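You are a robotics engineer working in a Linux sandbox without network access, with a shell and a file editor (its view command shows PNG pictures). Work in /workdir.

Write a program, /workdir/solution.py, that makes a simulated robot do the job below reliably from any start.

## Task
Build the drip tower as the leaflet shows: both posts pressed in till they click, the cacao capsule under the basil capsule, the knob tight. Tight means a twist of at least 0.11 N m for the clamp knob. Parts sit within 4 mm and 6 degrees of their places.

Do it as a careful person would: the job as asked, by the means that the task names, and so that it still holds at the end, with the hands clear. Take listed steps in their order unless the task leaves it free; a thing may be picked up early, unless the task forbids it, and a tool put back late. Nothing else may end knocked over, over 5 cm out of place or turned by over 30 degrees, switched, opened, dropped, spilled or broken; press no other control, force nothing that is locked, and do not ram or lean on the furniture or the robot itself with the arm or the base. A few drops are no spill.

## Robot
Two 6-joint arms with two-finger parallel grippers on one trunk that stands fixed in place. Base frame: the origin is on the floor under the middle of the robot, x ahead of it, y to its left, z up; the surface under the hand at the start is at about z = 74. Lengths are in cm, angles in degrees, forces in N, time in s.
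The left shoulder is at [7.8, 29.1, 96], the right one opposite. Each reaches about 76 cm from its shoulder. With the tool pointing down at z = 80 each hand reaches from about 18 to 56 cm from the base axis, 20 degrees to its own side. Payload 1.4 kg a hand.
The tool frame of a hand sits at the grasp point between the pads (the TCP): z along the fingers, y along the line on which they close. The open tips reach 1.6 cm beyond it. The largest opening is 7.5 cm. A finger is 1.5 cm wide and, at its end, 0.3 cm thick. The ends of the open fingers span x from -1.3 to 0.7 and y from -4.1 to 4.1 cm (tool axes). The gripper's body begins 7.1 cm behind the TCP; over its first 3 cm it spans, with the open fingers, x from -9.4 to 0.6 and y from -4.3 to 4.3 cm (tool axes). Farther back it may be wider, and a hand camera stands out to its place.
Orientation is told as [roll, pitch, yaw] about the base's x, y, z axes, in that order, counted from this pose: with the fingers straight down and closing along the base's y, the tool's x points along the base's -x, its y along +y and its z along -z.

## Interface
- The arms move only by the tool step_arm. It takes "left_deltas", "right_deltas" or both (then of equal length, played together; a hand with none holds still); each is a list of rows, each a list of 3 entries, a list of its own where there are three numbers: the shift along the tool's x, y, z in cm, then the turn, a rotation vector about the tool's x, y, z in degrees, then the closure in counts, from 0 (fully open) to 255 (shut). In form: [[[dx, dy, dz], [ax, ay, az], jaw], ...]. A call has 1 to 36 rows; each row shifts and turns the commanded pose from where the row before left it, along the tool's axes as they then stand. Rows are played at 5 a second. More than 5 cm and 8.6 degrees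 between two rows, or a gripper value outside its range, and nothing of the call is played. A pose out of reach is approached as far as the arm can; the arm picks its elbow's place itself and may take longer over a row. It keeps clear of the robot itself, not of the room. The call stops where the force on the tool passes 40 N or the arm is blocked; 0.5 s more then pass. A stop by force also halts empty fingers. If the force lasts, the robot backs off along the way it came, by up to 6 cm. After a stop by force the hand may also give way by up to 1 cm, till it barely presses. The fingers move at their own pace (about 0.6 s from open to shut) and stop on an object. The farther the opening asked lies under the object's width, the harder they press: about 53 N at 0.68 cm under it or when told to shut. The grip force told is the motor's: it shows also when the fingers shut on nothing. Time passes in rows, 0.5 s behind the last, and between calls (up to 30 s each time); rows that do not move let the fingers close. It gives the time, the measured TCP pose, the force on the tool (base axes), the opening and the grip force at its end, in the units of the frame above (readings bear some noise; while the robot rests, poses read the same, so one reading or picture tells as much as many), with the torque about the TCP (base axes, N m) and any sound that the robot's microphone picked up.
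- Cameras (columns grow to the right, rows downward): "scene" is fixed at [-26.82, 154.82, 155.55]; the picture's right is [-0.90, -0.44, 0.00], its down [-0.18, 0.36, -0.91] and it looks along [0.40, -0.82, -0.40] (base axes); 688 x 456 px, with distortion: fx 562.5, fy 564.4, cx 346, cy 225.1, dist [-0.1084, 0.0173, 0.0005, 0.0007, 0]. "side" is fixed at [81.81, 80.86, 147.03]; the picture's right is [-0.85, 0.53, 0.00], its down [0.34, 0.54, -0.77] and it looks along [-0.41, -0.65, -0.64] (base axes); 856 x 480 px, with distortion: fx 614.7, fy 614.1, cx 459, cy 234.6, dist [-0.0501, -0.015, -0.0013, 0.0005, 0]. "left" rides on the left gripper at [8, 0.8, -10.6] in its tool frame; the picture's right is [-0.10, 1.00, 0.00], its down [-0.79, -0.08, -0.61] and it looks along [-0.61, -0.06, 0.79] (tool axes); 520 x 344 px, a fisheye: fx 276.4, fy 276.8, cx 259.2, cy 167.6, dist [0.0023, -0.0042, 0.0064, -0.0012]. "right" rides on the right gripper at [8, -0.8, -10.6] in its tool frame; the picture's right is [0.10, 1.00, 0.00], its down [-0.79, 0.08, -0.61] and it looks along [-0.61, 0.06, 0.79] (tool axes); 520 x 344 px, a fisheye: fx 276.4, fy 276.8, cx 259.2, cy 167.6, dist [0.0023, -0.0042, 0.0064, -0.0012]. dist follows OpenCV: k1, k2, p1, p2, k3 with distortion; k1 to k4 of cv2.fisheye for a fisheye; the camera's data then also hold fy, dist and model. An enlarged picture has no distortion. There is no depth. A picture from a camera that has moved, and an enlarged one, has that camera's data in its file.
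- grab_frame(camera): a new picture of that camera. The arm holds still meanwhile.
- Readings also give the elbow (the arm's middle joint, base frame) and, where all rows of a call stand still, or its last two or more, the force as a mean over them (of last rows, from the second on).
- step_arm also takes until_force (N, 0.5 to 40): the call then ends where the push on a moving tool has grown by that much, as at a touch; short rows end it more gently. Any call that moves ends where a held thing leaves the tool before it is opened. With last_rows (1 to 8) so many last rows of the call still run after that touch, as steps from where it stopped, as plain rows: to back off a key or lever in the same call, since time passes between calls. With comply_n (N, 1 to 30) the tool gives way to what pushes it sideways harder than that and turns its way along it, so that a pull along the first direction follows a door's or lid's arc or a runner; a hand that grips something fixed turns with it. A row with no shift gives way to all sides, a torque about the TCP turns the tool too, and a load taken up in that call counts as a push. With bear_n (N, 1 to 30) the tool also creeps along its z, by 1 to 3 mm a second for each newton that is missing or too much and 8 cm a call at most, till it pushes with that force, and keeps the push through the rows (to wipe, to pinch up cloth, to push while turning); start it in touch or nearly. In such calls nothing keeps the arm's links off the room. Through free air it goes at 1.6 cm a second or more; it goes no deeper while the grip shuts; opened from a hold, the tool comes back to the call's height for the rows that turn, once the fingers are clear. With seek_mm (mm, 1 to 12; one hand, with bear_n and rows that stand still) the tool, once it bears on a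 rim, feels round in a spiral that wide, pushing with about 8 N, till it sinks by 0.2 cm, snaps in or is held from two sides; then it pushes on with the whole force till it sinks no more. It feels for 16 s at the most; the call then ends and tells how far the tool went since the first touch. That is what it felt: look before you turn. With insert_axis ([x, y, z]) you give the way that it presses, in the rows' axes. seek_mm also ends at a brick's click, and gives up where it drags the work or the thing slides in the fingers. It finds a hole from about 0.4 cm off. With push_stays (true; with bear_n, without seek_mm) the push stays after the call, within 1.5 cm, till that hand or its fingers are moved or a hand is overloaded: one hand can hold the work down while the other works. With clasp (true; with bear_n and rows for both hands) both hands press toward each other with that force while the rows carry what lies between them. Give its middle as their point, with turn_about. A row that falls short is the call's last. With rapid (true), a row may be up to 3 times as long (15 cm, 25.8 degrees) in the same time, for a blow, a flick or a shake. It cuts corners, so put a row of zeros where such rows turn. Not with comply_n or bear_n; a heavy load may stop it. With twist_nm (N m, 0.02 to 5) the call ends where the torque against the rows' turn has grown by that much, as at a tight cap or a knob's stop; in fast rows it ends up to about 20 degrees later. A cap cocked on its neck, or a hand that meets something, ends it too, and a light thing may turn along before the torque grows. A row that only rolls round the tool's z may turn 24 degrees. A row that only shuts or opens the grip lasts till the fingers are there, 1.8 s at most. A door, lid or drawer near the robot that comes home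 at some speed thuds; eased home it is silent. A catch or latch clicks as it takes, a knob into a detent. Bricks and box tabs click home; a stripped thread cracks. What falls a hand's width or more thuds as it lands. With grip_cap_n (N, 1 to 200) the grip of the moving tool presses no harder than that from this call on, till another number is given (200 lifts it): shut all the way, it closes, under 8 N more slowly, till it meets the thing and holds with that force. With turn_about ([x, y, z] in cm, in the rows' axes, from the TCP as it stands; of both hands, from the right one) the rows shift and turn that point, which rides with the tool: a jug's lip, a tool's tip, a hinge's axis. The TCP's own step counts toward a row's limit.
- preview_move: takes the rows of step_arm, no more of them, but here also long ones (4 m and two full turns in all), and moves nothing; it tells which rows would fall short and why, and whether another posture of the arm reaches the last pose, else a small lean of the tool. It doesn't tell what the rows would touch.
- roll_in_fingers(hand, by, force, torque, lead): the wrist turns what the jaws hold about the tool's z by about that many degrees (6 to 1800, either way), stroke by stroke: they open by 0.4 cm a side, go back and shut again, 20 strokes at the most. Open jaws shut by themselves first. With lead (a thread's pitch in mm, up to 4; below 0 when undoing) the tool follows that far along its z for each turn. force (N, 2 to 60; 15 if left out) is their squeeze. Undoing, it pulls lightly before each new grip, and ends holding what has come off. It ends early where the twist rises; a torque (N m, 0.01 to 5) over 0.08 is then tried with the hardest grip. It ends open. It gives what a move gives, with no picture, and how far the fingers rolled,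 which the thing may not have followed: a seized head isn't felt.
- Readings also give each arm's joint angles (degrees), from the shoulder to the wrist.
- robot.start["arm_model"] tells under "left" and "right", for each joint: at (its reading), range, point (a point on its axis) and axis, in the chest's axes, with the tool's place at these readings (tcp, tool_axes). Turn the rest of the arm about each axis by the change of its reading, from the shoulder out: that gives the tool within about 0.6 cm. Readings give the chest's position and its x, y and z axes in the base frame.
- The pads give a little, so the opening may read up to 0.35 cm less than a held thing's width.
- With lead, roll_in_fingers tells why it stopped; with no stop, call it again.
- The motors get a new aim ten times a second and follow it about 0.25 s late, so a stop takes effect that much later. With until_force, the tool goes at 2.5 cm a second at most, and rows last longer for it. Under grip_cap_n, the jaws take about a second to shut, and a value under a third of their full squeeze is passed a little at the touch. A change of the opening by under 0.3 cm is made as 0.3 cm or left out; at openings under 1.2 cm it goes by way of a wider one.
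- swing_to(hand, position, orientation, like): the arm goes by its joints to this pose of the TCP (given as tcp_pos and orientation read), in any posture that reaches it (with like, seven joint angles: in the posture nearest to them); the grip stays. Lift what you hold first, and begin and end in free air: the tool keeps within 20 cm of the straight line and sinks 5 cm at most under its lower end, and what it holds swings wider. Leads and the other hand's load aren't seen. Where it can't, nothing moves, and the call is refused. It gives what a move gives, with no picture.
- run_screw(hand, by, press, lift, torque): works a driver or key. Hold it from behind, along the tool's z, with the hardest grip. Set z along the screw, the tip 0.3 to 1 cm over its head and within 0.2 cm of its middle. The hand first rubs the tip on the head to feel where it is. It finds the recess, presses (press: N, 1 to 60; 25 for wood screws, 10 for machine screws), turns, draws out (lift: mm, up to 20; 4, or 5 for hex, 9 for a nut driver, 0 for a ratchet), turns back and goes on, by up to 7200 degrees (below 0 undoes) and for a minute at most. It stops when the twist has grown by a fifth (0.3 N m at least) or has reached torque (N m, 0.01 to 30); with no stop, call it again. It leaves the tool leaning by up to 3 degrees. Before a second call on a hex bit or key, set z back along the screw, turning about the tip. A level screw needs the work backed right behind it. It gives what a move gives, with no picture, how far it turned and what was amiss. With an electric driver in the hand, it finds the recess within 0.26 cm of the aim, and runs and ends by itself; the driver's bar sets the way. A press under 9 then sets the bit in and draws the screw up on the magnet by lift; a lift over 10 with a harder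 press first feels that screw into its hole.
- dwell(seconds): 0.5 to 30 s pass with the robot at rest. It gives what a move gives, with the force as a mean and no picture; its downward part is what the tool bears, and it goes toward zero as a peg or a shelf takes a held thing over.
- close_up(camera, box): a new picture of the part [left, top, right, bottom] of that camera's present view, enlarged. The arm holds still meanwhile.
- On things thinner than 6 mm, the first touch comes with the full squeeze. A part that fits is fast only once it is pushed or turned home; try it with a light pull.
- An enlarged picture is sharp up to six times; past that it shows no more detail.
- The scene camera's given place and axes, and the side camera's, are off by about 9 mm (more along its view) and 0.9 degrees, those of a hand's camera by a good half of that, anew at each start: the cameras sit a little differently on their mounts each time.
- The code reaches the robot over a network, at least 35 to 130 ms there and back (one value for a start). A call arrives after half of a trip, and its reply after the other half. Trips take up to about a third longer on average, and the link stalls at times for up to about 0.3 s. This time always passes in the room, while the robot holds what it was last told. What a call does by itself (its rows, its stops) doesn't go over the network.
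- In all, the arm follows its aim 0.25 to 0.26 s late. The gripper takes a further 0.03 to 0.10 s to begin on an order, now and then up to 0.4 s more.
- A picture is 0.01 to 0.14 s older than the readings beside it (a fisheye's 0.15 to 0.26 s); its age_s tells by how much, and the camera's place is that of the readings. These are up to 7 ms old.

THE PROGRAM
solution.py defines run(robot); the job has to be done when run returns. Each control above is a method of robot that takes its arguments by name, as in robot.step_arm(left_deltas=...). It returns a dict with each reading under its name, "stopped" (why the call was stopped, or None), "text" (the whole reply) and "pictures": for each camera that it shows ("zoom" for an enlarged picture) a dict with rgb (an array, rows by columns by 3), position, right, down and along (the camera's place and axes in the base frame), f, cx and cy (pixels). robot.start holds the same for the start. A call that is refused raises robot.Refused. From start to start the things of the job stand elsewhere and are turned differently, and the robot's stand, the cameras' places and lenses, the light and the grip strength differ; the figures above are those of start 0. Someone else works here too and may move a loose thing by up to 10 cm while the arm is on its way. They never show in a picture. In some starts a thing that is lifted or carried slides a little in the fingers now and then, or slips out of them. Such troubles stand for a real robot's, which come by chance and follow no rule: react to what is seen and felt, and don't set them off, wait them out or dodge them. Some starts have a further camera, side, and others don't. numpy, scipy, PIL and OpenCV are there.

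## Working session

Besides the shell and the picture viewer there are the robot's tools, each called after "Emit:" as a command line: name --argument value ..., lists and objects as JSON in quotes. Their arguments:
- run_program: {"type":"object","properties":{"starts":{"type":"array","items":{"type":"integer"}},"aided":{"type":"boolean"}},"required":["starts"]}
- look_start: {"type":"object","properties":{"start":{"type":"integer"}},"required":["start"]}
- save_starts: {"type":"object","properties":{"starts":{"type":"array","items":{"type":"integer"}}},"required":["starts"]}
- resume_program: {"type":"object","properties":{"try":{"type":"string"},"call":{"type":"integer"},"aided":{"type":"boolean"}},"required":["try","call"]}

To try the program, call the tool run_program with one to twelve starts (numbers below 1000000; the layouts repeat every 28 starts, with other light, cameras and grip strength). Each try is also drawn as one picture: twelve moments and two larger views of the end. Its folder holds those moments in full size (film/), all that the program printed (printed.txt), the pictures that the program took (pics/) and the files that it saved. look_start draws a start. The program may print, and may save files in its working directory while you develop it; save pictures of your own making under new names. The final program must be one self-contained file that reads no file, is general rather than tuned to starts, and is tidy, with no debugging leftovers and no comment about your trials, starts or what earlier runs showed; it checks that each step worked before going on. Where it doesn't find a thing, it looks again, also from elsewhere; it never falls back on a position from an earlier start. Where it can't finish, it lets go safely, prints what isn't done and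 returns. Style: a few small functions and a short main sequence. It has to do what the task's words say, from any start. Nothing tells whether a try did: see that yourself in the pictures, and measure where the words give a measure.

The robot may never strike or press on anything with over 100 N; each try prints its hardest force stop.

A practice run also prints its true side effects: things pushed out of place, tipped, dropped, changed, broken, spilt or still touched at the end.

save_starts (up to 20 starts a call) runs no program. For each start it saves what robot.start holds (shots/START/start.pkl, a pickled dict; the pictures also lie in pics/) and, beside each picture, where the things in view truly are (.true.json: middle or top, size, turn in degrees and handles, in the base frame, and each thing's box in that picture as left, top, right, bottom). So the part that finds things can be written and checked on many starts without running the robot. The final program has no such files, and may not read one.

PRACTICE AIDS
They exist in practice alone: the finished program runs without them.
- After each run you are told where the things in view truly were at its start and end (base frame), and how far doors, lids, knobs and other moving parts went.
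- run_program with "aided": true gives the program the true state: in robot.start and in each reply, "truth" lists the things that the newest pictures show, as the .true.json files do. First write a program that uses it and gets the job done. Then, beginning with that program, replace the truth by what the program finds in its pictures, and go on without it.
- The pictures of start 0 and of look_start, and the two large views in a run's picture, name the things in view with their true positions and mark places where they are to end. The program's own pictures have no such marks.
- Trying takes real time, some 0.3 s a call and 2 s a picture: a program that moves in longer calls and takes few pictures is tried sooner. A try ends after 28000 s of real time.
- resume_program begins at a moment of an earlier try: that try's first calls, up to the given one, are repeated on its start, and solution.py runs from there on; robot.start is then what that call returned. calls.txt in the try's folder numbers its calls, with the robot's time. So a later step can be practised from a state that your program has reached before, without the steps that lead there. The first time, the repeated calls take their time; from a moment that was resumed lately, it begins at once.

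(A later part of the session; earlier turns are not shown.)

```bash
cd /workdir; cat src/a_math.py src/b_shapes.py src/c_parts.py
```

```text
"""Builds the drip tower with both arms, guided by the two hand cameras.

One Kalman filter holds the pose of every part and the errors of both arms; it is fed by fitting the parts'
edges to pictures. Lengths are in cm, angles in degrees, forces in N. Poses are 4x4 matrices.
"""
import itertools
import re
from collections import namedtuple
from contextlib import contextmanager, suppress
from functools import cached_property, lru_cache

import cv2
import numpy as np
from scipy.ndimage import gaussian_filter
from scipy.sparse.csgraph import dijkstra
from scipy.spatial import ConvexHull
from scipy.spatial.transform import Rotation

inv, norm = np.linalg.inv, np.linalg.norm
X, Y, Z = range(3)
UP = np.array([0, 0, 1.0])
TABLE = 74.0
DEG = np.pi / 180


class Trouble(Exception):
    """A step did not work."""


# ---------------------------------------------------------------- poses

def shift(x=0.0, y=0.0, z=0.0):
    T = np.zeros(np.broadcast(x, y, z).shape + (4, 4)) + np.eye(4)
    T[..., X, 3], T[..., Y, 3], T[..., Z, 3] = x, y, z
    return T


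def turn(axis, degrees):
    a, i, j = np.radians(degrees), (axis + 1) % 3, (axis + 2) % 3
    T = np.zeros(np.shape(a) + (4, 4)) + np.eye(4)
    T[..., i, i] = T[..., j, j] = np.cos(a)
    T[..., j, i], T[..., i, j] = np.sin(a), -np.sin(a)
    return T


def pose(R, p):
    T = shift(*p)
    T[:3, :3] = R
    return T


def twist(d):
    """The pose made of the shift d[:3] and the rotation vector d[3:] (radians)."""
    return pose(Rotation.from_rotvec(d[3:]).as_matrix(), d[:3])


def between(A, B):
    """The twist that takes pose A to pose B, in A's axes."""
    D = inv(A) @ B
    return np.concatenate([D[..., :3, 3], Rotation.from_matrix(D[..., :3, :3]).as_rotvec()], -1)


def apply(T, points):
    return points @ np.swapaxes(T[..., :3, :3], -1, -2) + (T[:3, 3] if T.ndim == 2 else T[..., None, :3, 3])


def adjoint(T):
    """Maps a twist in T's axes to one in the base frame."""
    R = T[:3, :3]
    return np.block([[R, np.cross(T[:3, 3], R.T).T], [np.zeros((3, 3)), R]])


def heading(T):
    return np.degrees(np.arctan2(T[..., Y, X], T[..., X, X]))


def lean(T):
    return np.degrees(np.arccos(np.clip(T[..., Z, Z], -1, 1)))


def wrap(degrees, period=360):
    return (degrees + period / 2) % period - period / 2


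def spread(sideways, up, tilt, yaw):
    """Standard deviations of a pose, from cm and degrees."""
    return np.array([sideways, sideways, up, tilt * DEG, tilt * DEG, yaw * DEG])


def pointing(azimuth, tilt):
    """A tool that points down, leaning forward by tilt toward azimuth."""
    return turn(Z, azimuth) @ turn(Y, 180 - np.asarray(tilt, float))


# ---------------------------------------------------------------- kinematics of one arm (side: left 1, right -1)

LOWER = np.array([-148, -88, 18, -88, 2, -118.])
UPPER = np.array([173, 118, 175, 88, 178, 118.])
JOINT_AXES = (Z, Y, Y, Y, X, Z)
UPPER_ARM, FOREARM, WRIST_LINK, ELBOW_BEND = 26.4, 25.225, 7.4, 13.77
WRIST_TO_TOOL = shift(4.4, 0, 16.63)


def shoulder(side):
    return shift(6, 30 * side, 96)


def senses(side):
    return np.array([-side, 1, 1, 1, -side, -side])


def links(side, q):
    """The frames behind the six joints and the tool's frame, seen from the shoulder."""
    angles = (q - [0, 0, ELBOW_BEND, -ELBOW_BEND, 90, 0]) * senses(side)
    steps = shift(), shift(2), shift(z=UPPER_ARM), shift(z=FOREARM), shift(z=WRIST_LINK), shift()
    frames = [np.eye(4)]
    for j, (step, axis) in enumerate(zip(steps, JOINT_AXES)):
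        frames.append(frames[-1] @ step @ turn(axis, angles[..., j]))
    return np.stack(frames[1:] + [frames[-1] @ WRIST_TO_TOOL], -3)


def joint_lines(side, frames):
    """A point on each joint's axis, and the axis."""
    axes = np.stack([frames[..., j, :3, axis] for j, axis in enumerate(JOINT_AXES)], -2)
    return frames[..., :6, :3, 3], axes * senses(side)[:, None]


def solve_joints(side, T):
    """The joint angles for the tool pose T seen from the shoulder; nan where it is out of reach."""
    x, y, z = np.moveaxis((T @ inv(WRIST_TO_TOOL))[..., :3, 3], -1, 0)
    swing = np.arctan2(y, x)
    M = turn(Z, -np.degrees(swing)) @ T
    pitch = np.arctan2(M[..., X, Z], M[..., Z, Z]) % (2 * np.pi)
    r, z = np.hypot(x, y) - 2 - WRIST_LINK * np.sin(pitch), z - WRIST_LINK * np.cos(pitch)
    k = (r * r + z * z - UPPER_ARM ** 2 - FOREARM ** 2) / (2 * UPPER_ARM * FOREARM)
    elbow = np.arccos(np.where(np.abs(k) <= 1, k, np.nan))
    lift = np.arctan2(r, z) - np.arctan2(FOREARM * np.sin(elbow), UPPER_ARM + FOREARM * np.cos(elbow))
    angles = np.stack([swing, lift, elbow, pitch - lift - elbow, -np.arcsin(np.clip(M[..., Y, Z], -1, 1)),
                       np.arctan2(M[..., Y, X], M[..., Y, Y])], -1)
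    return np.degrees(angles) * senses(side) + [0, 0, ELBOW_BEND, -ELBOW_BEND, 90, 0]


def joint_room(q):
    """How far the joints are from their limits, negative where q can't be reached; 1 cm of reach counts as 8 degrees."""
    reserve = (UPPER_ARM + FOREARM) * (1 - np.cos((q[..., 2] - ELBOW_BEND) * DEG / 2))
    return np.nan_to_num(np.minimum(np.minimum(q - LOWER, UPPER - q).min(-1), 8 * reserve), nan=-99)


def gravity_levers(side, q):
    """The lever of the hand's weight about each joint, in units of 30 cm."""
    frames = links(side, q)
    points, axes = joint_lines(side, frames)
    return -np.cross(axes, (frames[..., 5, :, :] @ shift(z=7))[..., None, :3, 3] - points)[..., Z] / 30


# ---------------------------------------------------------------- shapes

def corners(width, depth, z, x=0.0):
    return np.array([[x + i * width / 2, j * depth / 2, z] for i, j in ((1, 1), (-1, 1), (-1, -1), (1, -1))])


def ring(radius, z, x=0.0, count=20):
    a = np.arange(count) * 2 * np.pi / count
    return np.c_[x + radius * np.cos(a), radius * np.sin(a), np.full(count, z)]


class Solid:
    """The convex hull of some cross-sections, perhaps with an upright bore at x."""

    def __init__(self, sections, bore=0.0, x=0.0):
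        self.sections, self.vertices, self.bore, self.x = np.array(sections), np.vstack(sections), bore, x
        planes = ConvexHull(self.vertices).equations
        self.planes = planes[np.unique(planes.round(3), axis=0, return_index=True)[1]]
        self.middle = (self.vertices.min(0) + self.vertices.max(0)) / 2
        self.radius = norm(self.vertices - self.middle, axis=1).max()

    def distance(self, points):
        outside = (points @ self.planes[:, :3].T + self.planes[:, 3]).max(1)
        return np.maximum(outside, self.bore - np.hypot(points[:, X] - self.x, points[:, Y])) if self.bore else outside

    def hides(self, points, eye, grow):
        """Which lines of sight from the points to the eye pass through the solid, grown by a margin."""
        rays, hidden = eye - points, np.zeros(len(points), bool)
        nearest = np.clip(((self.middle - points) * rays).sum(1) / (rays * rays).sum(1), 0, 1)
        close = norm(points + nearest[:, None] * rays - self.middle, axis=1) < self.radius + abs(grow)
        if close.any():
            points, rays = points[close], rays[close]
            slope = rays @ self.planes[:, :3].T + 1e-12
            t = (grow - self.planes[:, 3] - points @ self.planes[:, :3].T) / slope
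            ends = np.where(slope < 0, t, 0).max(1).clip(0), np.where(slope > 0, t, 1).min(1).clip(None, 1)
            off_axis = np.max([norm((points + t[:, None] * rays)[:, :2] - [self.x, 0], axis=1) for t in ends], 0)
            hidden[close] = (ends[0] < ends[1]) & (off_axis > (self.bore - grow if self.bore else -1))
        return hidden


class Shape:
    """A thing's sharp edges (points with directions), round walls and solids, in its own frame.

    symmetry tells in how many turns about its z it looks the same; 24 stands for a round thing.
    faint scales the contrast that is asked of its edges; they look sharp at up to detail pixels per cm.
    """

    def __init__(self, symmetry=24, faint=1.0, detail=55):
        self.points, self.directions, self.faces = np.zeros((0, 3)), np.zeros((0, 3)), np.zeros((0, 2, 3))
        self.walls, self.solids, self.symmetry, self.faint, self.detail = [], [], symmetry, faint, detail

    def edge(self, points, directions, faces=0):
        """An edge that is given the normals of its two faces shows only where it is part of the silhouette."""
        self.points = np.vstack([self.points, points])
        self.directions = np.vstack([self.directions, np.broadcast_to(directions, points.shape)])
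        self.faces = np.vstack([self.faces, np.broadcast_to(faces, (len(points), 2, 3))])
        return self

    def line(self, a, b, count=8):
        a, b = np.array(a, float), np.array(b, float)
        return self.edge(a + np.outer(np.linspace(.12, .88, count), b - a), (b - a) / norm(b - a))

    def circle(self, radius, z, x=0.0, slopes=()):
        count = 4 * int(3 + 2.3 * radius)
        faces = np.stack([ring(np.sin(a), -np.cos(a), 0, count) for a in slopes], 1) if len(slopes) else 0
        return self.edge(ring(radius, z, x, count), np.cross([0, 0, 1], ring(1, 0, 0, count)), faces)

    def rectangle(self, width, depth, z, x=0.0, count=8):
        c = corners(width, depth, z, x)
        for i in range(4):
            self.line(c[i], c[i - 1], count)
        return self

    def solid(self, *sections, **options):
        self.solids.append(Solid(sections, **options))
        return self

    def block(self, width, depth, low, high, x=0.0, count=8, ends=(1, 1), uprights=None, bore=0.0, at=0.0):
        foot, top = corners(width, depth, low, x), corners(width, depth, high, x)
        for a, b in zip(foot, top):
            self.line(a, b, uprights or max(3, count // 2))
        for z in np.compress(ends, (low, high)):
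            self.rectangle(width, depth, z, x, count)
        return self.solid(foot, top, bore=bore, x=at)

    def lathe(self, *profile, sharp=(), joined=(), x=0.0, bore=0.0, pitch=.4):
        """A round convex body; profile lists its rims (radius, z) upward. Sharp ones show as lines, joined ones never."""
        slopes = np.r_[0, np.arctan2(*np.diff(profile, axis=0).T[::-1]), np.pi]
        for i, (radius, z) in enumerate(profile):
            if i not in joined:
                self.circle(radius, z, x, () if i in sharp else slopes[i:i + 2])
        self.walls += [(x, a, b, round((b[1] - a[1]) / pitch)) for a, b in zip(profile, profile[1:]) if b[1] - a[1] > pitch]
        return self.solid(*[ring(radius, z, x) for radius, z in profile], x=x, bore=bore)

    def outline(self, eye):
        """The edges and the walls' silhouettes as seen from the eye."""
        shows = np.einsum('nij,nj->ni', self.faces, eye - self.points).prod(1) <= 0
        view = Shape().edge(self.points[shows], self.directions[shows])
        for x, (r0, z0), (r1, z1), count in self.walls:
            k = (r0 + (r1 - r0) * (eye[Z] - z0) / (z1 - z0)) / np.hypot(eye[X] - x, eye[Y])
            for side in (1, -1) if abs(k) < 1 else ():
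                a = np.arctan2(eye[Y], eye[X] - x) + side * np.arccos(k)
                view.line(*[(x + r * np.cos(a), r * np.sin(a), z) for r, z in ((r0, z0), (r1, z1))], count)
        return view.points, view.directions

    @cached_property
    def skin(self):
        """Points spread over the solids, for clearance checks."""
        layers = []
        for solid in self.solids:
            sections = solid.sections[:, ::1 + solid.sections.shape[1] // 20]
            for foot, top in zip(sections, sections[1:]):
                layers += list(np.linspace(foot, top, 2 + int(norm(top[0] - foot[0]) / 2)))
        return np.unique(np.vstack(layers), axis=0)

    @cached_property
    def bounds(self):
        """The middle of a ball that holds the shape, and its radius."""
        middle = (self.skin.min(0) + self.skin.max(0)) / 2
        return middle, norm(self.skin - middle, axis=1).max()


# ---------------------------------------------------------------- the gripper, in the tool's frame

FINGER_OUTLINE = np.array([[-5, .21, -3.67], [-.73, -.01, 1.29], [.67, -.01, 1.47], [.72, .27, 1.46],
                           [.66, .78, -1.17], [.66, 2.38, -4.97]])
FINGER_SECTIONS = (1.5, -.65, .28), (-1.2, -2.9, .8), (-3.7, -5.4, 1.9), (-5, -9.4, 2.4), (-6.4, -9.4, 2.1)
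PAD = shift(.05, 0, 1.1)


def camera_mount(side):
    """The hand camera's pose in the tool's frame, as drawn."""
    axes = [[-.0975 * side, -.787, -.6093], [.9952, -.077 * side, -.06 * side], [0, -.6122, .7907]]
    return pose(Rotation.from_matrix(axes).as_matrix(), (7.95, .775 * side, -10.585))


def finger_sections(width, side):
    """Cross-sections of one finger from tip to root (height, back edge and thickness in FINGER_SECTIONS)."""
    return np.array([[[x, side * (width / 2 + y), z] for x in (.7, back) for y in (0, thick)]
                     for z, back, thick in FINGER_SECTIONS])


@lru_cache(256)
def gripper_shape(width):
    shape = Shape()
    for side in (1, -1):
        outline = (FINGER_OUTLINE + [0, width / 2, 0]) * [1, side, 1]
        for a, b, count in zip(outline, outline[1:], (12, 4, 2, 7, 10)):
            shape.line(a, b, count)
        sections = finger_sections(width, side)
        shape.solid(*sections[:2]).solid(*sections[1::2]).solid(*sections[3:])
    shape.solid(corners(10.2, 9.4, -5.9, -4.4), corners(10.2, 9.4, -9, -4.4))
    return shape.solid(ring(3.2, -9, -4.4), ring(4.5, -26, -4.4))


def gripper_balls(width):
    """Balls (middle and radius) that stand for the hand in clearance checks."""
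    points = []
    for side in (1, -1):
        sections = finger_sections(width, side)
        points += [np.linspace(a, b, n, endpoint=False) for a, b, n in zip(sections, sections[1:], (4, 2, 1, 1))]
        points += [(sections[1:, :2] + sections[1:, 2:]) / 2]
    points = np.vstack([p.reshape(-1, 3) for p in points])
    body = [(x, y, -7.6, 2.1) for x in (-.9, -4.4, -7.9) for y in (-3, 0, 3)]
    wrist = [(-4.4, 0, -11.5, 3.6), (-4.4, 0, -16.6, 4.4)]
    camera = [(.5, 0, -12.3, 1.4), (3, 0, -12.3, 1.4), (5.5, 0, -12.3, 1.6), (8.3, 0, -11.8, 2.5)]
    return np.vstack([np.c_[points, np.zeros(len(points))], body, wrist, camera])


# ---------------------------------------------------------------- the parts; z counts from a part's foot

BASE, FLASK, FUNNEL, GLASS, FILTER = 'tower base', 'small flask', 'drip funnel', 'infusion glass', 'stem filter'
CACAO, BASIL, SPREADER, KNOB = 'cacao capsule', 'basil capsule', 'drip spreader', 'clamp knob'
LONG_POST, SHORT_POST, SMALL_ARM, LARGE_ARM = 'long post', 'short post', 'small ring arm', 'large ring arm'
RESERVOIR, LID, NEEDLE = 'rum reservoir', 'reservoir lid', 'valve needle'
FUNNEL_RACK, POST_RACK = 'funnel rack', 'post rack'
CAPSULES, BEAKERS, RACKS = (CACAO, BASIL), (GLASS, RESERVOIR), (FUNNEL_RACK, POST_RACK)
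BLOCKS = BASE, *RACKS  # these don't fall over

RECESS_X, SOCKET_X, ARM_REACH = 3.5, -5, 8.5


def ring_arm(outer, inner):
    """The origin lies under the middle of the collar, and x points to the ring."""
    shape = Shape(1, detail=33).block(3.2, 3.2, 0, 1.59, count=5, bore=1.1).rectangle(1.96, 1.96, 1.55, count=4)
    shape.lathe((outer, 0), (outer, .98), sharp=(0, 1), x=ARM_REACH, bore=inner)
    shape.circle(inner, 0, ARM_REACH).circle(inner + .03, .93, ARM_REACH)
    for y, z in itertools.product((-.9, .9), (0, .98)):
        shape.line((1.6, y, z), (ARM_REACH - outer, y, z))
    return shape.solid(corners(3.6, 1.8, 0, 3.3), corners(3.6, 1.8, .98, 3.3))


def beaker(radius, height, level):
    """A glass with a nozzle underneath, and a flange from that level up."""
    shape = Shape(faint=.5).lathe((.2, 0), (.5, .65), (.5, .9), joined=[2])
    shape.lathe((radius - .28, .9), (radius, 1.18), (radius, height), sharp=[2], bore=radius - .3)
    shape.lathe((radius + .39, level), (radius + .39, level + .48), bore=radius)
    return shape.circle(radius + .02, level).circle(radius + .02, level + .48)


def cover(radius, plug, hole):
    shape = Shape(faint=.7, detail=33).lathe((plug - .17, 0), (plug, .25), (plug, .6), joined=[2])
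    return shape.lathe((radius, .6), (radius, 1.5), (radius - .1, 1.6), sharp=[1]).circle(hole, 1.6)


def post(peg, foot, shoulder_at, top):
    shape = Shape(4).block(2.8, 2.8, foot, shoulder_at, count=5, uprights=12)
    return shape.block(1.9, 1.9, shoulder_at, top, count=4).block(peg, peg, 0, foot, count=3, ends=(1, 0))


def capsule():
    return Shape(faint=.7).lathe((2.04, 0), (2.18, .14), (2.18, 2.17), sharp=[2]).circle(.39, 2.17)


SHAPES = {
    BASE: Shape(1).block(20, 11.6, 0, 3, count=20, uprights=4, ends=(0, 1), bore=3.1, at=RECESS_X)
                  .rectangle(20, 11.6, 2.4, count=20).circle(3, 2.87, RECESS_X).circle(3.13, 3, RECESS_X)
                  .rectangle(1.44, 1.44, 2.98, SOCKET_X, 4),
    FLASK: Shape(faint=.4).lathe((2.72, 0), (2.89, .19), (2.89, 3.62), (1.6, 5.4), joined=[3])
                          .lathe((1.6, 5.4), (1.6, 6.5), sharp=[1], joined=[0]).circle(1.33, 6.5),
    FUNNEL: Shape(faint=.7).lathe((1.05, 0), (1.2, .28), (1.2, .9), joined=[2]).lathe((1.79, .9), (1.79, 1.2), joined=[1])
                           .lathe((1.79, 1.2), (2.5, 2.1), (2.5, 3.1), sharp=[2], joined=[0]),
    GLASS: beaker(2.6, 6.9, 3.4),
    RESERVOIR: beaker(2.9, 7.4, 3.2),
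    FILTER: Shape().lathe((2.04, 0), (2.2, .16), (2.2, .36), (2.06, .5))
                   .lathe((.295, .5), (.295, 6.95), (.13, 7.25), joined=(0, 1)),
    CACAO: capsule(),
    BASIL: capsule(),
    SPREADER: cover(2.64, 2.25, .55),
    LID: cover(2.9, 2.55, .35),
    KNOB: Shape(detail=33).lathe((1.39, 0), (1.39, 1.3), joined=[1])
                          .lathe((1.45, 1.3), (1.56, 1.4), (1.56, 2.45), (1.43, 2.59), sharp=[3], joined=(0, 1)),
    NEEDLE: Shape().lathe((.06, 0), (.24, .6), (.24, 6.4), joined=(1, 2))
                   .lathe((.78, 6.4), (.875, 6.5), (.875, 7.9), (.78, 8)),
    LONG_POST: post(1.39, 2.06, 13.57, 15.19).rectangle(1.22, 1.22, 15.17, count=4),
    SHORT_POST: post(1.11, 1.99, 10.35, 11.77).lathe((.35, 11.77), (.35, 13.07), joined=[0]),
    SMALL_ARM: ring_arm(3.48, 2.73),
    LARGE_ARM: ring_arm(3.79, 3.03),
    FUNNEL_RACK: Shape(1).block(26.04, 8.4, 0, 4.45, -10.02, 16, ends=(0, 1), uprights=5)
                        .circle(2.73, 4.45, -9.02).circle(3.02, 4.45, -18.81),
    POST_RACK: Shape(1).block(19, 5.58, 0, 4.47, count=16, ends=(0, 1), uprights=5),
}
NESTS = {  # the parts that a rack has holes for, and their poses there
    FUNNEL_RACK: {FUNNEL: shift(z=3.6), GLASS: shift(-9.02, 0, 1.05), RESERVOIR: shift(-18.81, 0, 1.25)},
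    POST_RACK: {LONG_POST: shift(-6.5, 0, 2.45), SHORT_POST: shift(z=2.45), NEEDLE: shift(6.55, 0, .5)}}
SLENDER = LONG_POST, SHORT_POST, NEEDLE  # these don't stand by themselves
RACKED = FUNNEL, *SLENDER  # these come in their racks
```

```bash
cd /workdir; cat src/d_world.py src/e_vision.py
```

```text
# ---------------------------------------------------------------- the estimate of arms and things

class Belief:
    """A Kalman filter over six-vectors: small errors of poses, and joint offsets."""

    def __init__(self):
        self.guesses, self.cov = [], np.zeros((0, 0))

    def add(self, guess, sigma):
        guess.at = slice(len(self.cov), len(self.cov) + 6)
        self.guesses.append(guess)
        self.cov = np.pad(self.cov, (0, 6))
        self.loosen(guess, sigma)
        return guess

    def loosen(self, guess, sigma):
        self.cov[guess.at, guess.at] += np.diag(np.square(sigma))

    def shake(self, things, T, sigma):
        """The things may have moved together, by sigma in level axes at the origin of T."""
        J = np.zeros((len(self.cov), 6))
        for thing in things:
            J[thing.at] = adjoint(inv(thing.pose) @ shift(*T[:3, 3])) * sigma
        self.cov += J @ J.T

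    def renew(self, guess, J):
        """From now on the error of guess is J times the errors held so far."""
        rows = J @ self.cov
        self.cov[guess.at], self.cov[:, guess.at] = rows, rows.T
        self.cov[guess.at, guess.at] = rows @ J.T

    def slopes(self, *terms):
        """The 6 x n matrix that holds each (guess, 6 x 6 block) of terms in that guess's columns."""
        J = np.zeros((6, len(self.cov)))
        for guess, block in terms:
            J[:, guess.at] += block
        return J

    @contextmanager
    def trial(self):
        """Whatever is taken to be so within the block is forgotten after it."""
        cov, states = self.cov.copy(), [dict(vars(guess)) for guess in self.guesses]
        try:
            yield
        finally:
            self.cov = cov
            for guess, state in zip(self.guesses, states):
                vars(guess).update(state)

    def update(self, residual, noise):
        """residual() gives the measured less the expected twist, and its slopes. Surprises count for less."""
        total = np.zeros(len(self.cov))
        error, J = residual()
        noise = noise * max(1, error @ np.linalg.solve(J @ self.cov @ J.T + noise, error) / 15) ** 2
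        for _ in range(4):
            error, J = residual()
            gain = self.cov @ J.T @ inv(J @ self.cov @ J.T + noise)
            step = gain @ (error + J @ total) - total
            total += step
            for guess in self.guesses:
                guess.nudge(step[guess.at])
            if norm(J @ step) < .02:
                break
        self.cov -= gain @ (J @ self.cov)
        self.cov = (self.cov + self.cov.T) / 2


class Offsets:
    def __init__(self, value):
        self.value = np.array(value, float)

    def nudge(self, step):
        self.value = self.value + step


class Frame:
    def __init__(self, T):
        self.T = T

    def nudge(self, step):
        self.T = self.T @ twist(step)


class ArmModel:
    """Where an arm's tool and camera truly are, given its joint readings q."""
    WOBBLE = spread(.06, .06, .1, .15)

    def __init__(self, belief, side):
        self.belief, self.side, self.q, self.width = belief, side, np.zeros(6), 7.5
        self.root = belief.add(Frame(shoulder(side)), spread(1.2, 1.0, .9, .9))
        self.zero = belief.add(Offsets(np.zeros(6)), [1.2, 1.2, 1.2, 3, 3, 3])
        self.sag = belief.add(Offsets([0, .37, 0, .5, 1.25, 0]), [0, .15, .15, .25, .3, 0])
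        self.wobble = belief.add(Frame(np.eye(4)), self.WOBBLE)
        self.mount = belief.add(Frame(camera_mount(side)), spread(.4, .6, .45, .45))

    def set_joints(self, q):
        """The part of the error that follows no rule fades as the posture changes."""
        keep = np.exp(-np.abs(q - self.q).max() / 12)
        self.q, self.wobble.T = q, twist(keep * between(np.eye(4), self.wobble.T))
        self.belief.renew(self.wobble, self.belief.slopes((self.wobble, keep * np.eye(6))))
        self.belief.loosen(self.wobble, self.WOBBLE * np.sqrt(1 - keep ** 2))

    def frames(self, q):
        true = q + self.zero.value + self.sag.value * gravity_levers(self.side, q)
        return self.root.T @ links(self.side, true)

    def tool_at(self, q):
        return self.frames(q)[..., 6, :, :] @ self.wobble.T

    def joints_for(self, T):
        q = solve_joints(self.side, inv(self.root.T) @ T @ inv(self.wobble.T)) - self.zero.value
        return q - self.sag.value * gravity_levers(self.side, q)

    @property
    def pose(self):
        return self.tool_at(self.q)

    @property
    def camera(self):
        return self.pose @ self.mount.T

    def slopes(self):
        points, axes = joint_lines(self.side, self.frames(self.q))
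        joints = np.c_[np.cross(points, axes), axes].T * DEG
        return self.belief.slopes((self.root, adjoint(self.root.T)), (self.zero, joints),
                                  (self.sag, joints * gravity_levers(self.side, self.q)),
                                  (self.wobble, adjoint(self.pose)))

    def camera_slopes(self):
        return self.slopes() + self.belief.slopes((self.mount, adjoint(self.camera)))


class Thing(Frame):
    """A part or a rack. Its pose T counts from the hand that holds it, else from the robot's base."""

    def __init__(self, belief, name, shape):
        super().__init__(np.eye(4))
        self.belief, self.name, self.shape, self.holder, self.known = belief, name, shape, None, False
        self.origin = None    # where it was taken from
        self.hunch = 0, None  # while it is missing: the best score that it has got, and at which pose
        belief.add(self, np.zeros(6))

    @property
    def pose(self):
        return self.holder.pose @ self.T if self.holder else self.T

    @property
    def middle(self):
        return apply(self.pose, self.shape.bounds[0])

    def slopes(self):
        return self.belief.slopes((self, adjoint(self.pose))) + (self.holder.slopes() if self.holder else 0)

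    def put(self, T, sigma, like=None, holder=None):
        """Take the thing to be at T, as far off as the thing or arm named by like, and by sigma more."""
        J = (like.slopes() if like else self.belief.slopes()) - (holder.slopes() if holder else 0)
        self.belief.renew(self, adjoint(inv(T)) @ J)
        self.T, self.holder, self.known = inv(holder.pose) @ T if holder else T, holder, True
        self.shake(sigma)

    def shake(self, sigma):
        self.belief.shake([self], shift(*self.middle), sigma)


# ---------------------------------------------------------------- fitting edges to pictures

class Picture:
    def __init__(self, rgb, focal, centre, fisheye=None):
        self.rgb, self.focal, self.centre, self.fisheye = rgb, np.array(focal), np.array(centre), fisheye
        self.size = np.array(rgb.shape[1::-1])

    def pixels(self, points):
        """Where points in the camera's frame show."""
        flat, depth = points[..., :2], points[..., 2:]
        if self.fisheye is None:
            return flat / np.maximum(depth, 1e-3) * self.focal + self.centre
        radius = norm(flat, axis=-1, keepdims=True) + 1e-9
        angle = np.arctan2(radius, depth)
        return flat / radius * angle * np.polyval([*self.fisheye[3::-1], 1], angle ** 2) * self.focal + self.centre

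    def shows(self, pixels, border=3):
        return ((pixels > border) & (pixels < self.size - 1 - border)).all(-1)

    def mask(self, solids, T):
        """An image that is 0 on and near the border and the solids at pose T, and 1 elsewhere."""
        mask = np.ones(self.size[::-1], np.uint8)
        for solid in solids:
            points = apply(T, solid.vertices)
            if points[:, Z].min() > 0:
                cv2.fillConvexPoly(mask, cv2.convexHull(self.pixels(points).clip(-3000, 3000).astype(np.int32)), 0)
        return cv2.erode(mask, np.ones((9, 9), np.uint8), borderValue=0)

    @cached_property
    def half(self):
        return Picture(cv2.pyrDown(self.rgb), self.focal / 2, self.centre / 2, self.fisheye)

    @property
    @lru_cache(20)
    def smooth(self):
        return cv2.GaussianBlur(self.rgb.astype(np.float32), (0, 0), .7)

    @property
    @lru_cache(8)
    def field(self):
        return edge_field(cv2.GaussianBlur(self.smooth, (0, 0), .8))

    def sample(self, pixels):
        pixels = pixels.astype(np.float32)
        return cv2.remap(self.smooth, pixels[..., X], pixels[..., Y], cv2.INTER_LINEAR, borderMode=cv2.BORDER_REPLICATE)

    def crossings(self, pixels, normals, reach, faint):
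        """How far along each normal the clearest edges within reach lie, and how clear they are (0 to 1)."""
        steps = np.arange(-reach - 2, reach + 3)
        across, along = pixels[:, None] + steps[:, None] * normals[:, None], normals[:, None, ::-1] * [1, -1]
        before, middle, after = (self.sample(across + k * along) for k in (-2, 0, 2))
        profile = (before + middle + after) / 3
        slope = norm(profile[:, 2:] - profile[:, :-2], axis=2) / 2
        left, here, right = slope[:, :-2], slope[:, 1:-1], slope[:, 2:]
        contrast = here / (faint * (1.6 + .03 * profile[:, 2:-2].mean(2)) + .25 * norm(after - before, axis=2)[:, 2:-2])
        peak = (here > left) & (here >= right) & (contrast > .5) & self.shows(across[:, 2:-2])
        places = steps[2:-2] + peak * .5 * (left - right) / np.minimum(left - 2 * here + right, -1e-6)
        clear = peak * contrast ** 2 / (1 + contrast ** 2)
        best = np.argsort(-clear, axis=1)[:, :2 + reach // 3]
        return np.take_along_axis(places, best, 1), np.take_along_axis(clear, best, 1)

    def best_shift(self, pixels, normals, reach):
        """The shift of a whole outline, up to reach pixels, at which it meets the most edges."""
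        field, size, score = np.pad(self.field, ((reach, reach), (reach, reach), (0, 0))), 2 * reach + 1, 0
        for (x, y), direction in zip(np.round(pixels).astype(int), doubled(normals)):
            score = score + field[y:y + size, x:x + size] @ direction
        steps = np.arange(-reach, reach + 1)
        score = score * (1 - .15 * (steps ** 2 + steps[:, None] ** 2) / reach ** 2)
        return steps[list(np.unravel_index(score.argmax(), score.shape))][::-1]


def edge_field(image, floor=1.5):
    """Per pixel, the edge's normal with its angle doubled, and a length near 1 where the edge is clear."""
    gx, gy = cv2.Sobel(image, -1, 1, 0, scale=1 / 8), cv2.Sobel(image, -1, 0, 1, scale=1 / 8)
    xx, xy, yy = (np.einsum('ijk,ijk->ij', a, b) for a, b in ((gx, gx), (gx, gy), (gy, gy)))
    return np.dstack([xx - yy, 2 * xy]) / (xx + yy + (floor + .03 * image[..., 1]) ** 2)[..., None]


def doubled(normals):
    return np.c_[normals[:, X] ** 2 - normals[:, Y] ** 2, 2 * normals[:, X] * normals[:, Y]].astype(np.float32)


def project(picture, T, points, directions):
    """Pixels and normals of a shape's edge points at pose T, and how they move along the normal as T twists."""
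    moved = picture.pixels(apply(T, points + 1e-3 * np.r_[np.zeros((1, 3)), np.eye(3)][:, None]))
    slopes = np.moveaxis(moved[1:] - moved[0], 0, 1) * 1e3
    tangents = np.einsum('ni,nij->nj', directions, slopes)
    normals = tangents[:, ::-1] * [-1, 1] / (norm(tangents, axis=1, keepdims=True) + 1e-9)
    push = np.einsum('nij,nj->ni', slopes, normals)
    return moved[0], normals, np.c_[push, np.cross(points, push)]


def hidden(points, eye, screens):
    """Which points the screens, each a shape with its pose and a margin, hide from the eye."""
    out = np.zeros(len(points), bool)
    for shape, T, grow in screens:
        back = inv(T)
        local, local_eye = apply(back, points), apply(back, eye)
        for solid in shape.solids:
            out |= solid.hides(local, local_eye, grow)
    return out


def visible_edges(picture, shape, T, screens):
    """The edge points of a shape that show in the picture. All poses count from the camera."""
    eye = inv(T)[:3, 3]
    points, directions = shape.outline(eye)
    sight = (points - eye) / norm(points - eye, axis=1, keepdims=True)
    keep = picture.shows(picture.pixels(apply(T, points))) & (np.abs((sight * directions).sum(1)) < .97)
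    points, directions = points[keep], directions[keep]
    keep = ~hidden(apply(T, points), np.zeros(3), screens)
    return points[keep], directions[keep]


class Fit:
    """The pose T, from the camera, at which a shape's edges best meet those of a picture.

    It starts from a guess with covariance prior. score (0 to 1) tells how well they meet, and count on how many
    points; info is what the picture alone tells about the pose.
    """
    STARTS = np.random.default_rng(0).normal(size=(64, 6)) * np.linspace(0, 1.6, 64)[:, None]

    def __init__(self, picture, shape, guess, prior, screens, self_hiding=True):
        self.T, self.score, self.count, self.info = guess, 0.0, 0, np.zeros((6, 6))
        self.guess, self.stiffness, self.faint = guess, inv(prior + 1e-10 * np.eye(6)), shape.faint
        while picture.focal[0] > shape.detail * norm(apply(guess, shape.bounds[0])) > 50:
            picture = picture.half
        for stage in range(2):
            own = [(shape, self.T, -.03)] * self_hiding
            self.edges = visible_edges(picture, shape, self.T, screens + own)
            self.count = len(self.edges[0])
            if self.count < 10:
                self.score = 0.0
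                return
            if stage:
                self.refine(picture, 3, 64)
                self.refine(picture, 0, 1)
            else:
                self.search(picture, prior)

    def search(self, picture, prior):
        """Finds the shape roughly, in a picture as coarse as the doubt calls for."""
        pixels, _, J = project(picture, self.T, *self.edges)
        doubt = np.sqrt(np.percentile(((J @ prior) * J).sum(1), 90))
        while doubt > 5 and np.ptp(pixels, axis=0).max() > 70:
            picture, pixels, doubt = picture.half, pixels / 2, doubt / 2
        if doubt > 2:
            pixels, normals, J = project(picture, self.T, *self.edges)
            inside = picture.shows(pixels, 0)
            offsets = normals @ picture.best_shift(pixels[inside], normals[inside], int(min(3 * doubt + 2, 60)))
            self.T = self.T @ twist(np.linalg.solve(J.T @ J + self.stiffness, J.T @ offsets))
            self.refine(picture, 3, 32)

    def refine(self, picture, scatter, starts):
        """Lets the edges settle from several starts, scattered by up to so many pixels, and keeps the best end."""
        pixels, normals, J = project(picture, self.T, *self.edges)
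        places, clear = picture.crossings(pixels, normals, 4 + 3 * scatter, self.faint)
        gone = between(self.guess, self.T)
        moves = self.STARTS[:starts] @ np.linalg.cholesky(inv(self.stiffness + J.T @ J / len(J) / (scatter ** 2 + .01))).T
        for sigma in (2, 2, 1.5, 1.2, 1, 1, 1)[3 * (starts == 1):]:
            shifts = moves @ J.T
            gaps = places - shifts[..., None]
            weights = clear * np.exp(-.5 * (gaps / sigma) ** 2)
            total = weights.sum(2)
            sure, offsets = total / (total + .15), (weights * gaps).sum(2) / (total + 1e-9)
            info = .5 * (J.T * sure[:, None]) @ J
            pull = .55 * (sure * offsets) @ J - (gone + moves) @ self.stiffness
            moves = moves + np.linalg.solve(info + self.stiffness, pull[..., None])[..., 0]
        scores = (sure * np.exp(-.25 * offsets ** 2)).mean(1) / .85
        best = np.argmax(scores - .004 * (((gone + moves) @ self.stiffness) * (gone + moves)).sum(1))
        self.T, self.score, self.info = self.T @ twist(moves[best]), scores[best], info[best]

    def noise(self):
        """The covariance of the measured pose, allowing for small errors in the shape's measures."""
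        points = self.edges[0]
        middle = points.mean(0)
        size, sight = norm(points - middle, axis=1).mean(), middle - inv(self.T)[:3, 3]
        floor = np.diag(np.r_[[.012] * 3, [.012 / size] * 3] ** 2)
        floor[:3, :3] += np.outer(sight, sight) * (.015 / size) ** 2
        lever = adjoint(shift(*middle))
        return inv(self.info + np.diag([1e-3] * 3 + [1e-1] * 3)) + lever @ floor @ lever.T

    def remainder(self):
        """The twist by which the guess has held the fit back."""
        pull = self.stiffness @ between(self.guess, self.T)
        return np.linalg.solve(self.info + np.diag([1e-3] * 3 + [1e-1] * 3), pull)


def as_picture(data):
    fisheye = data['dist'] if data.get('model') == 'fisheye' else None
    return Picture(np.asarray(data['rgb']), (data['f'], data.get('fy', data['f'])), (data['cx'], data['cy']), fisheye)
```

```bash
cd /workdir; cat src/f_scene.py src/g_arm.py
```

```text
# ---------------------------------------------------------------- the scene: what is where, and what is in the way

TRUNK = Shape().solid(corners(26, 88, 79, 3.5), corners(26, 88, 86, 3.5)).solid(corners(18, 70, 86, 2), corners(18, 70, 100, 2))
TABLE_TOP = Shape().solid(corners(300, 300, TABLE - 9), corners(300, 300, TABLE - 1))
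CAMERA_BOOM = Shape().solid(corners(3, 3.6, -10.4, 8.3), corners(3, 3.6, -13.6, 8.3)).solid(
    corners(7, 1.4, -11.6, 3.5), corners(7, 1.4, -13, 3.5))
LIMBS = [Shape().solid(ring(3.8, -3, count=8), ring(3.8, length + 3, count=8)) for length in (UPPER_ARM, FOREARM)]
LIMBS += [Shape().solid(corners(10.5, 6, 2, -2.3), corners(10.5, 6, WRIST_LINK + 3, -2.3))]
FOREARM_BALLS = np.array([[0, 0, z, 4.2] for z in np.linspace(3, FOREARM, 5)])
MOTOR_BALL = np.array([[-4.9, 0, WRIST_LINK, 4.1]])
SEEN = .55


class View:
    """A picture from one arm's camera, with the postures of both arms at that moment."""

    def __init__(self, arm, picture, arms):
        self.arm, self.picture, self.postures = arm, picture, [(a, a.q, a.width) for a in arms]
        self.q, self.width = arm.q, arm.width

    @property
    def camera(self):
        return self.arm.frames(self.q)[6] @ self.arm.mount.T

    @cached_property
    def free(self):
        """A mask of the pixels that neither the hand nor the picture's border spoils."""
        mask = self.picture.mask(gripper_shape(round(self.width, 1)).solids[:-1], inv(self.arm.mount.T))
        mask[int(self.picture.pixels(np.array([0, .5, 1]))[Y]):] = 0
        return mask

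    def __enter__(self):
        self.now = [(arm, arm.q, arm.width) for arm, _, _ in self.postures]
        self.restore(self.postures)

    def __exit__(self, *_):
        self.restore(self.now)

    @staticmethod
    def restore(postures):
        for arm, q, arm.width in postures:
            arm.set_joints(q)


class Scene:
    def __init__(self):
        self.belief, self.arms, self.at_rest = Belief(), [], True
        self.built, self.tried, self.clicked, self.lost = [], [], False, None
        self.things = {name: Thing(self.belief, name, shape) for name, shape in SHAPES.items()}

    def __getitem__(self, name):
        return self.things[name]

    def note(self, reply, at_rest):
        self.at_rest, self.clicked = at_rest, self.clicked or bool(re.search('heard:.*(snap|click)', reply['text']))
        for arm in self.arms:
            arm.read(reply)

    def forget(self, thing):
        thing.put(thing.pose, np.zeros(6))
        thing.known, self.lost = False, thing

    def known(self, but=()):
        return [thing for thing in self.things.values() if thing.known and thing not in but]

    @property
    def tower(self):
        return [self[BASE], *self.built]

    def loose(self, but=()):
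        """The parts that lie on the table by themselves."""
        return [thing for thing in self.known([*but, *self.tower]) if not thing.holder and thing.name not in RACKS
                and apply(thing.pose, thing.shape.skin)[:, Z].min() < TABLE + .3]

    def nests(self, thing, near=None):
        """The thing's pose in its hole in a rack, if it has one and that is near the given pose."""
        poses = [self[rack].pose @ NESTS[rack][thing.name] for rack in RACKS if self[rack].known and thing.name in NESTS[rack]]
        return [P for P in poses if near is None or norm((P - near)[:3, 3]) < 1]

    @staticmethod
    def arm_shapes(arm):
        frames = arm.frames(arm.q)
        return [(gripper_shape(round(arm.width, 1)), arm.pose), (CAMERA_BOOM, arm.pose), *zip(LIMBS, frames[1:4])]

    def screens(self, arm, but=()):
        """All that may hide something from the arm's camera, with poses from that camera."""
        back = inv(arm.camera)
        screens = [(TABLE_TOP, back, 0)] + [(thing.shape, back @ thing.pose, .04) for thing in self.known(but)]
        for other in self.arms:
            shapes = self.arm_shapes(other)
            screens += [(shape, back @ T, .12) for shape, T in (shapes[:1] if other is arm else shapes)]
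        return screens

    def furniture(self, but=()):
        """The things that no hand holds, and the robot's trunk, as shapes with poses."""
        return [(thing.shape, thing.pose) for thing in self.known(but) if not thing.holder] + [(TRUNK, np.eye(4))]

    def obstacles(self, arm):
        """All that the arm must keep clear of."""
        load = [(thing.shape, thing.pose) for thing in self.known() if thing.holder is arm.other]
        return self.furniture() + self.arm_shapes(arm.other) + load

    def relative(self, arm, thing):
        """The thing's pose from the arm's camera, and the slopes of its error."""
        return inv(arm.camera) @ thing.pose, adjoint(inv(thing.pose)) @ (thing.slopes() - arm.camera_slopes())

    def fit(self, arm, picture, thing, thorough=False):
        """The thing's fit from where it is expected. A thorough one, if poor, is tried from all over its doubt."""
        T, J = self.relative(arm, thing)
        prior = J @ self.belief.cov @ J.T
        screens = self.screens(arm, [thing, self[GLASS]] if thing.name in CAPSULES else [thing])
        fits = [Fit(picture, thing.shape, T, prior, screens)]
        if thorough and fits[0].score < .75:
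            offsets = 1.3 * arm.random.multivariate_normal(np.zeros(6), prior, 24, check_valid='ignore')
            fits += [Fit(picture, thing.shape, T @ twist(offset), prior / 3, screens) for offset in offsets]
        return max(fits, key=lambda fit: (fit.score + .04 * (fit is fits[0])) * (fit.count > .6 * fits[0].count))

    def absorb(self, arm, thing, fit):
        def residual():
            T, J = self.relative(arm, thing)
            return between(T, fit.T) + fit.remainder(), J
        self.belief.update(residual, fit.noise())

    def watch(self, arm, picture, things, doubtful=()):
        """Corrects the estimate by the things that show where they are expected, the clearest first. Returns their fits."""
        fits = {thing: self.fit(arm, picture, thing, thing in doubtful) for thing in things}
        for rank, thing in enumerate(sorted(things, key=lambda thing: -fits[thing].score ** 4 * fits[thing].count)):
            if rank and fits[thing].count >= 10:
                fits[thing] = self.fit(arm, picture, thing, thing in doubtful)
            if fits[thing].score > SEEN + 2.5 / max(fits[thing].count, 1):
                self.absorb(arm, thing, fits[thing])
        return fits

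    def watch_fingers(self, arm, picture):
        """Corrects the camera's place on the hand by the fingers' outline."""
        def relative():
            return inv(arm.mount.T), self.belief.slopes((arm.mount, -adjoint(arm.mount.T)))

        def residual():
            T, J = relative()
            return between(T, fit.T) + fit.remainder(), J
        T, J = relative()
        fit = Fit(picture, gripper_shape(arm.width), T, J @ self.belief.cov @ J.T, [], self_hiding=False)
        if fit.score > .7:
            self.belief.update(residual, fit.noise() + np.diag(spread(.04, .04, .15, .15) ** 2))
        return fit.score > .7


def clearance(balls, obstacles, table=True):
    """For each row of balls (middle and radius), the least distance to the obstacles; at most 4 cm."""
    points, radii = balls[..., :3].reshape(-1, 3), balls[..., 3].ravel()
    gaps = np.minimum(points[:, Z] - TABLE if table else np.inf, radii + 4)
    for shape, T in obstacles:
        middle, radius = shape.bounds
        near = np.flatnonzero(np.square(points - apply(T, middle)).sum(1) < np.square(radius + gaps))
        if len(near):
            local = apply(inv(T), points[near])
            gaps[near] = np.min([gaps[near]] + [solid.distance(local) for solid in shape.solids], 0)
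    return (gaps - radii).reshape(balls.shape[:-1]).min(-1)


def carry(T, balls):
    """The balls moved to each of the poses T."""
    points = apply(T, balls[:, :3])
    return np.concatenate([points, np.broadcast_to(balls[:, 3:], points.shape[:-1] + (1,))], -1)


def as_balls(points):
    return np.c_[points, np.zeros(len(points))]


# ---------------------------------------------------------------- moving an arm

TRAVEL = np.array([.8, .8, .6, .45, .35, .22])        # cm of the hand's travel per degree of each joint
STIFFNESS = np.array([157, 157, 157, 23, 17.5, 17.5])  # N cm per degree
SLACK = np.array([.5, .9, .9, 1, 1, 1])               # degrees that surely overcome a joint's friction
ROW_UNITS = np.repeat([1, 1 / DEG], 3)
FULL_OPENING = 7.5


class Stopped(Trouble):
    """The robot has ended a move early."""


def extent(moves):
    """The size of twists in cm, with two degrees counting as one cm."""
    return np.maximum(norm(moves[..., :3], axis=-1), norm(moves[..., 3:], axis=-1) / DEG / 2)


def eased(length):
    """Fractions of a move that starts and ends gently and has steps of at most 1 / length."""
    u = np.linspace(0, 1, 1 + int(np.ceil(1.3 * length + 1e-6)))[1:]
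    return u - .3 * np.sin(2 * np.pi * u) / (2 * np.pi)


class Arm(ArmModel):
    def __init__(self, robot, scene, name):
        super().__init__(scene.belief, 1 if name == 'left' else -1)
        self.robot, self.scene, self.name, self.opening = robot, scene, name, FULL_OPENING
        self.random = np.random.default_rng(0)
        scene.arms.append(self)
        self.read(robot.start)
        self.lens = as_picture(robot.start['pictures'][name])
        self.start_afresh()

    def start_afresh(self):
        """At the start and after a stop, the commanded pose is the measured one."""
        self.command, self.sent, self.bias = self.q, links(self.side, self.q)[6], np.zeros(6)

    @property
    def other(self):
        return next(arm for arm in self.scene.arms if arm is not self)

    @property
    def held(self):
        return next((thing for thing in self.scene.known() if thing.holder is self), None)

    @property
    def home(self):
        return shift(30, 47 * self.side, 102) @ pointing(30 * self.side, 20)

    def read(self, reply):
        R = Rotation.from_euler('xyz', reply[self.name + '_orientation'], degrees=True).as_matrix()
        self.read_pose(pose(R, reply[self.name + '_tcp_pos']) @ pointing(0, 0))
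        self.width, self.squeeze = reply[self.name + '_gripper_width'], reply[self.name + '_finger_force']

    def read_pose(self, T):
        q = solve_joints(self.side, inv(shoulder(self.side)) @ T)
        if np.isfinite(q).all():
            self.set_joints(q)

    def row_to(self, q):
        """The robot rounds rows to hundredths; each row makes up for what those before it have lost."""
        row = (between(self.sent, links(self.side, q)[6]) * ROW_UNITS).round(2)
        self.command, self.sent = q, self.sent @ twist(row / ROW_UNITS)
        return [row[:3].tolist(), row[3:].tolist(), round(255 * (1 - self.opening / FULL_OPENING))]

    def play(self, path, **options):
        """Sends the joint readings of path as rows."""
        for first in range(0, len(path), 36):
            before = self.command, self.sent
            try:
                reply = self.robot.step_arm(**{self.name + '_deltas': [*map(self.row_to, path[first:first + 36])]}, **options)
            except self.robot.Refused as refusal:
                self.command, self.sent = before
                raise Trouble(str(refusal)) from refusal
            self.scene.note(reply, at_rest=False)
            if reply['stopped']:
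                self.start_afresh()
                raise Stopped(reply['stopped'])

    def by_joints(self, a, b, step):
        """A path from posture a to posture b on which the tool makes about step cm a row."""
        tools = links(self.side, np.linspace(a, b, 9))[:, 6]
        return a + np.outer(eased(8 * extent(between(tools[:-1], tools[1:])).max() / step), b - a)

    def slide(self, T, step=1.0, load=0):
        """Moves the tool straight to T, about step cm a row; load is added to the joints' aim."""
        start = self.tool_at(self.command)
        move = between(start, self.tool_at(self.reach(T) + self.bias + load))
        self.play(self.reach(np.array([start @ twist(u * move) for u in eased(extent(move) / step)])))

    def reach(self, T):
        q = self.joints_for(T)
        if np.min(joint_room(q)) < 0:
            raise Trouble(f'the {self.name} arm cannot reach that far')
        return q

    def aim(self, T, step=1.0):
        """Slides to T through free air, and learns how far friction and weight hold the joints back on such a way."""
        self.slide(T, step)
        self.bias = self.bias + self.reach(T) - self.q

    def drop_to(self, T, tip):
        """Comes down to T from a little higher till the tip is in place. Each time, the joints run and lag alike."""
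        goal = self.reach(T)
        away = self.reach(shift(z=1.2) @ T) - goal
        for gain in (1, .7, .5, .5):
            far = goal + self.bias + np.where(away < -.05, -1, 1) * np.maximum(np.abs(away), SLACK)
            self.play(np.vstack([self.by_joints(self.command, far, 1), far, self.by_joints(far, goal + self.bias, .4)]))
            self.bias = self.bias + gain * (goal - self.q)
            if norm((apply(self.pose, tip) - apply(T, tip)) * [1, 1, .3]) < .07:
                return

    def wiggle(self, centre, radius, yaw):
        """Circles and twists round the present aim, so that a part that has caught at centre slips in."""
        u = np.linspace(0, 1, 25)[1:]
        swell = np.sin(np.pi * u).clip(0) ** .5
        x, y = radius * swell * [np.cos(5 * np.pi * u), np.sin(5 * np.pi * u)]
        moves = shift(*centre) @ shift(x, y) @ turn(Z, yaw * swell * np.sin(8 * np.pi * u)) @ shift(*-centre)
        self.play(self.command + self.reach(moves @ self.pose) - self.reach(self.pose))

    def load(self, point, force, torque=(0, 0, 0), q=None):
        """How far the joints give, in degrees, when the hand exerts a force (N) at the point and a torque (N cm)."""
        points, axes = joint_lines(self.side, self.frames(self.q if q is None else q))
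        return (np.cross(axes, point - points) @ force + axes @ torque) / STIFFNESS

    def push(self, T, load, step=1.0):
        """Moves toward T with a load. A heavy one is eased at the end, or the robot would take the arm for blocked."""
        goal = self.reach(T) + self.bias
        aim = np.clip(goal + load, LOWER + 1, UPPER - 1)
        lag = extent(between(self.tool_at(self.q), self.tool_at(aim)))
        ease = [aim] * 3 + [*self.by_joints(aim, self.q + (aim - self.q) * 3.5 / lag, step)] if lag > 4 else []
        self.play(np.vstack([self.by_joints(self.command, aim, step), *ease]))

    def relax(self):
        """Takes back all push."""
        self.bias = np.zeros(6)
        with suppress(Stopped):
            self.slide(self.pose)

    def set_opening(self, opening, **options):
        self.opening = opening
        self.play(np.array([self.command] * 2), **options)

    def grip(self, force):
        """Shuts the fingers gently, then presses with this force."""
        for cap in sorted({min(force, 20), force}):
            self.set_opening(0, grip_cap_n=cap)

    def balls(self, q, width):
        frames = self.frames(q)
        return np.concatenate([carry(frames[..., 6, :, :], gripper_balls(width)),
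                               carry(frames[..., 2, :, :], FOREARM_BALLS), carry(frames[..., 3, :, :], MOTOR_BALL)], -2)

    def room(self, q, obstacles):
        """The clearance of the arm and its load at the postures q."""
        widths = {round(self.width, 1)} | (set() if self.held else {self.opening})
        balls = [self.balls(q, width) for width in widths]
        if self.held:
            balls.append(carry(self.tool_at(q) @ self.held.T, as_balls(self.held.shape.skin)))
        return clearance(np.concatenate(balls, -2), obstacles)

    def route(self, goal, margin):
        """Corners of a way to the posture goal that keeps a margin, except close to its ends."""
        obstacles, ends = self.scene.obstacles(self), np.array([self.q, goal])
        moves = [(shift(z=up), back) for up in (3, 8, 15, 24) for back in (0, 5, 13)]
        tools = [lift @ shift(*-back * outward) @ T for T in self.tool_at(ends) for lift, back in moves
                 for outward in [np.r_[(T - self.root.T)[:2, 3] / norm((T - self.root.T)[:2, 3]), 0]]]
        near = self.joints_for(np.array(tools + [self.home]))
        near = near[joint_room(near) > 2]
        mixed = self.random.dirichlet(np.full(len(near), .05), 40) @ near + self.random.normal(0, 9, (40, 6))
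        vias = np.vstack([near, mixed[joint_room(mixed) > 2]])
        nodes = np.vstack([ends, vias[self.room(vias, obstacles) > margin]])
        costs = norm((nodes[:, None] - nodes) * TRAVEL, axis=2) + 3
        tight, checked = self.room(ends, obstacles), set()
        while True:
            total, previous = dijkstra(costs, indices=1, return_predecessors=True)
            if not np.isfinite(total[0]):
                return None
            way = [0]
            while way[-1] != 1:
                way.append(previous[way[-1]])
            for a, b in set(zip(way, way[1:])) - checked:
                q = np.linspace(nodes[a], nodes[b], int(costs[a, b] / 1.2))
                need = np.min(tight - .15 + .08 * margin * norm((q[:, None] - ends) * TRAVEL, axis=2), 1)
                if (self.room(q, obstacles) < np.minimum(need, margin)).any():
                    costs[a, b] = costs[b, a] = np.inf
                    break
                checked.add((a, b))
            else:
                return nodes[way[1:]]

    def travel(self, T):
        """Moves the tool to T round all that is known."""
        goal = self.reach(T)
        for margin in (3, 2, 1.2):
            way = self.route(goal, margin)
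            if way is not None:
                self.bias = np.zeros(6)
                return self.play(np.vstack([self.by_joints(a, b, 3.5) for a, b in zip([self.command, *way], way)]))
        raise Trouble(f'there is no free way for the {self.name} arm')

    def park(self):
        if extent(between(self.pose, self.home)) > 3:
            self.travel(self.home)

    def rest(self, seconds):
        self.scene.note(self.robot.dwell(seconds=seconds), at_rest=True)

    def snap(self, box=None):
        """A view from the hand's camera, of all it sees or enlarged from a box."""
        if not self.scene.at_rest:
            self.rest(.5)
        reply = (self.robot.grab_frame(camera=self.name) if box is None else
                 self.robot.close_up(camera=self.name, box=[int(b) for b in box]))
        data = next(iter(reply['pictures'].values()))
        axes = Rotation.from_matrix(np.c_[data['right'], data['down'], data['along']]).as_matrix()
        self.read_pose(pose(axes, data['position']) @ inv(camera_mount(self.side)))
        return View(self, as_picture(data), self.scene.arms)
```

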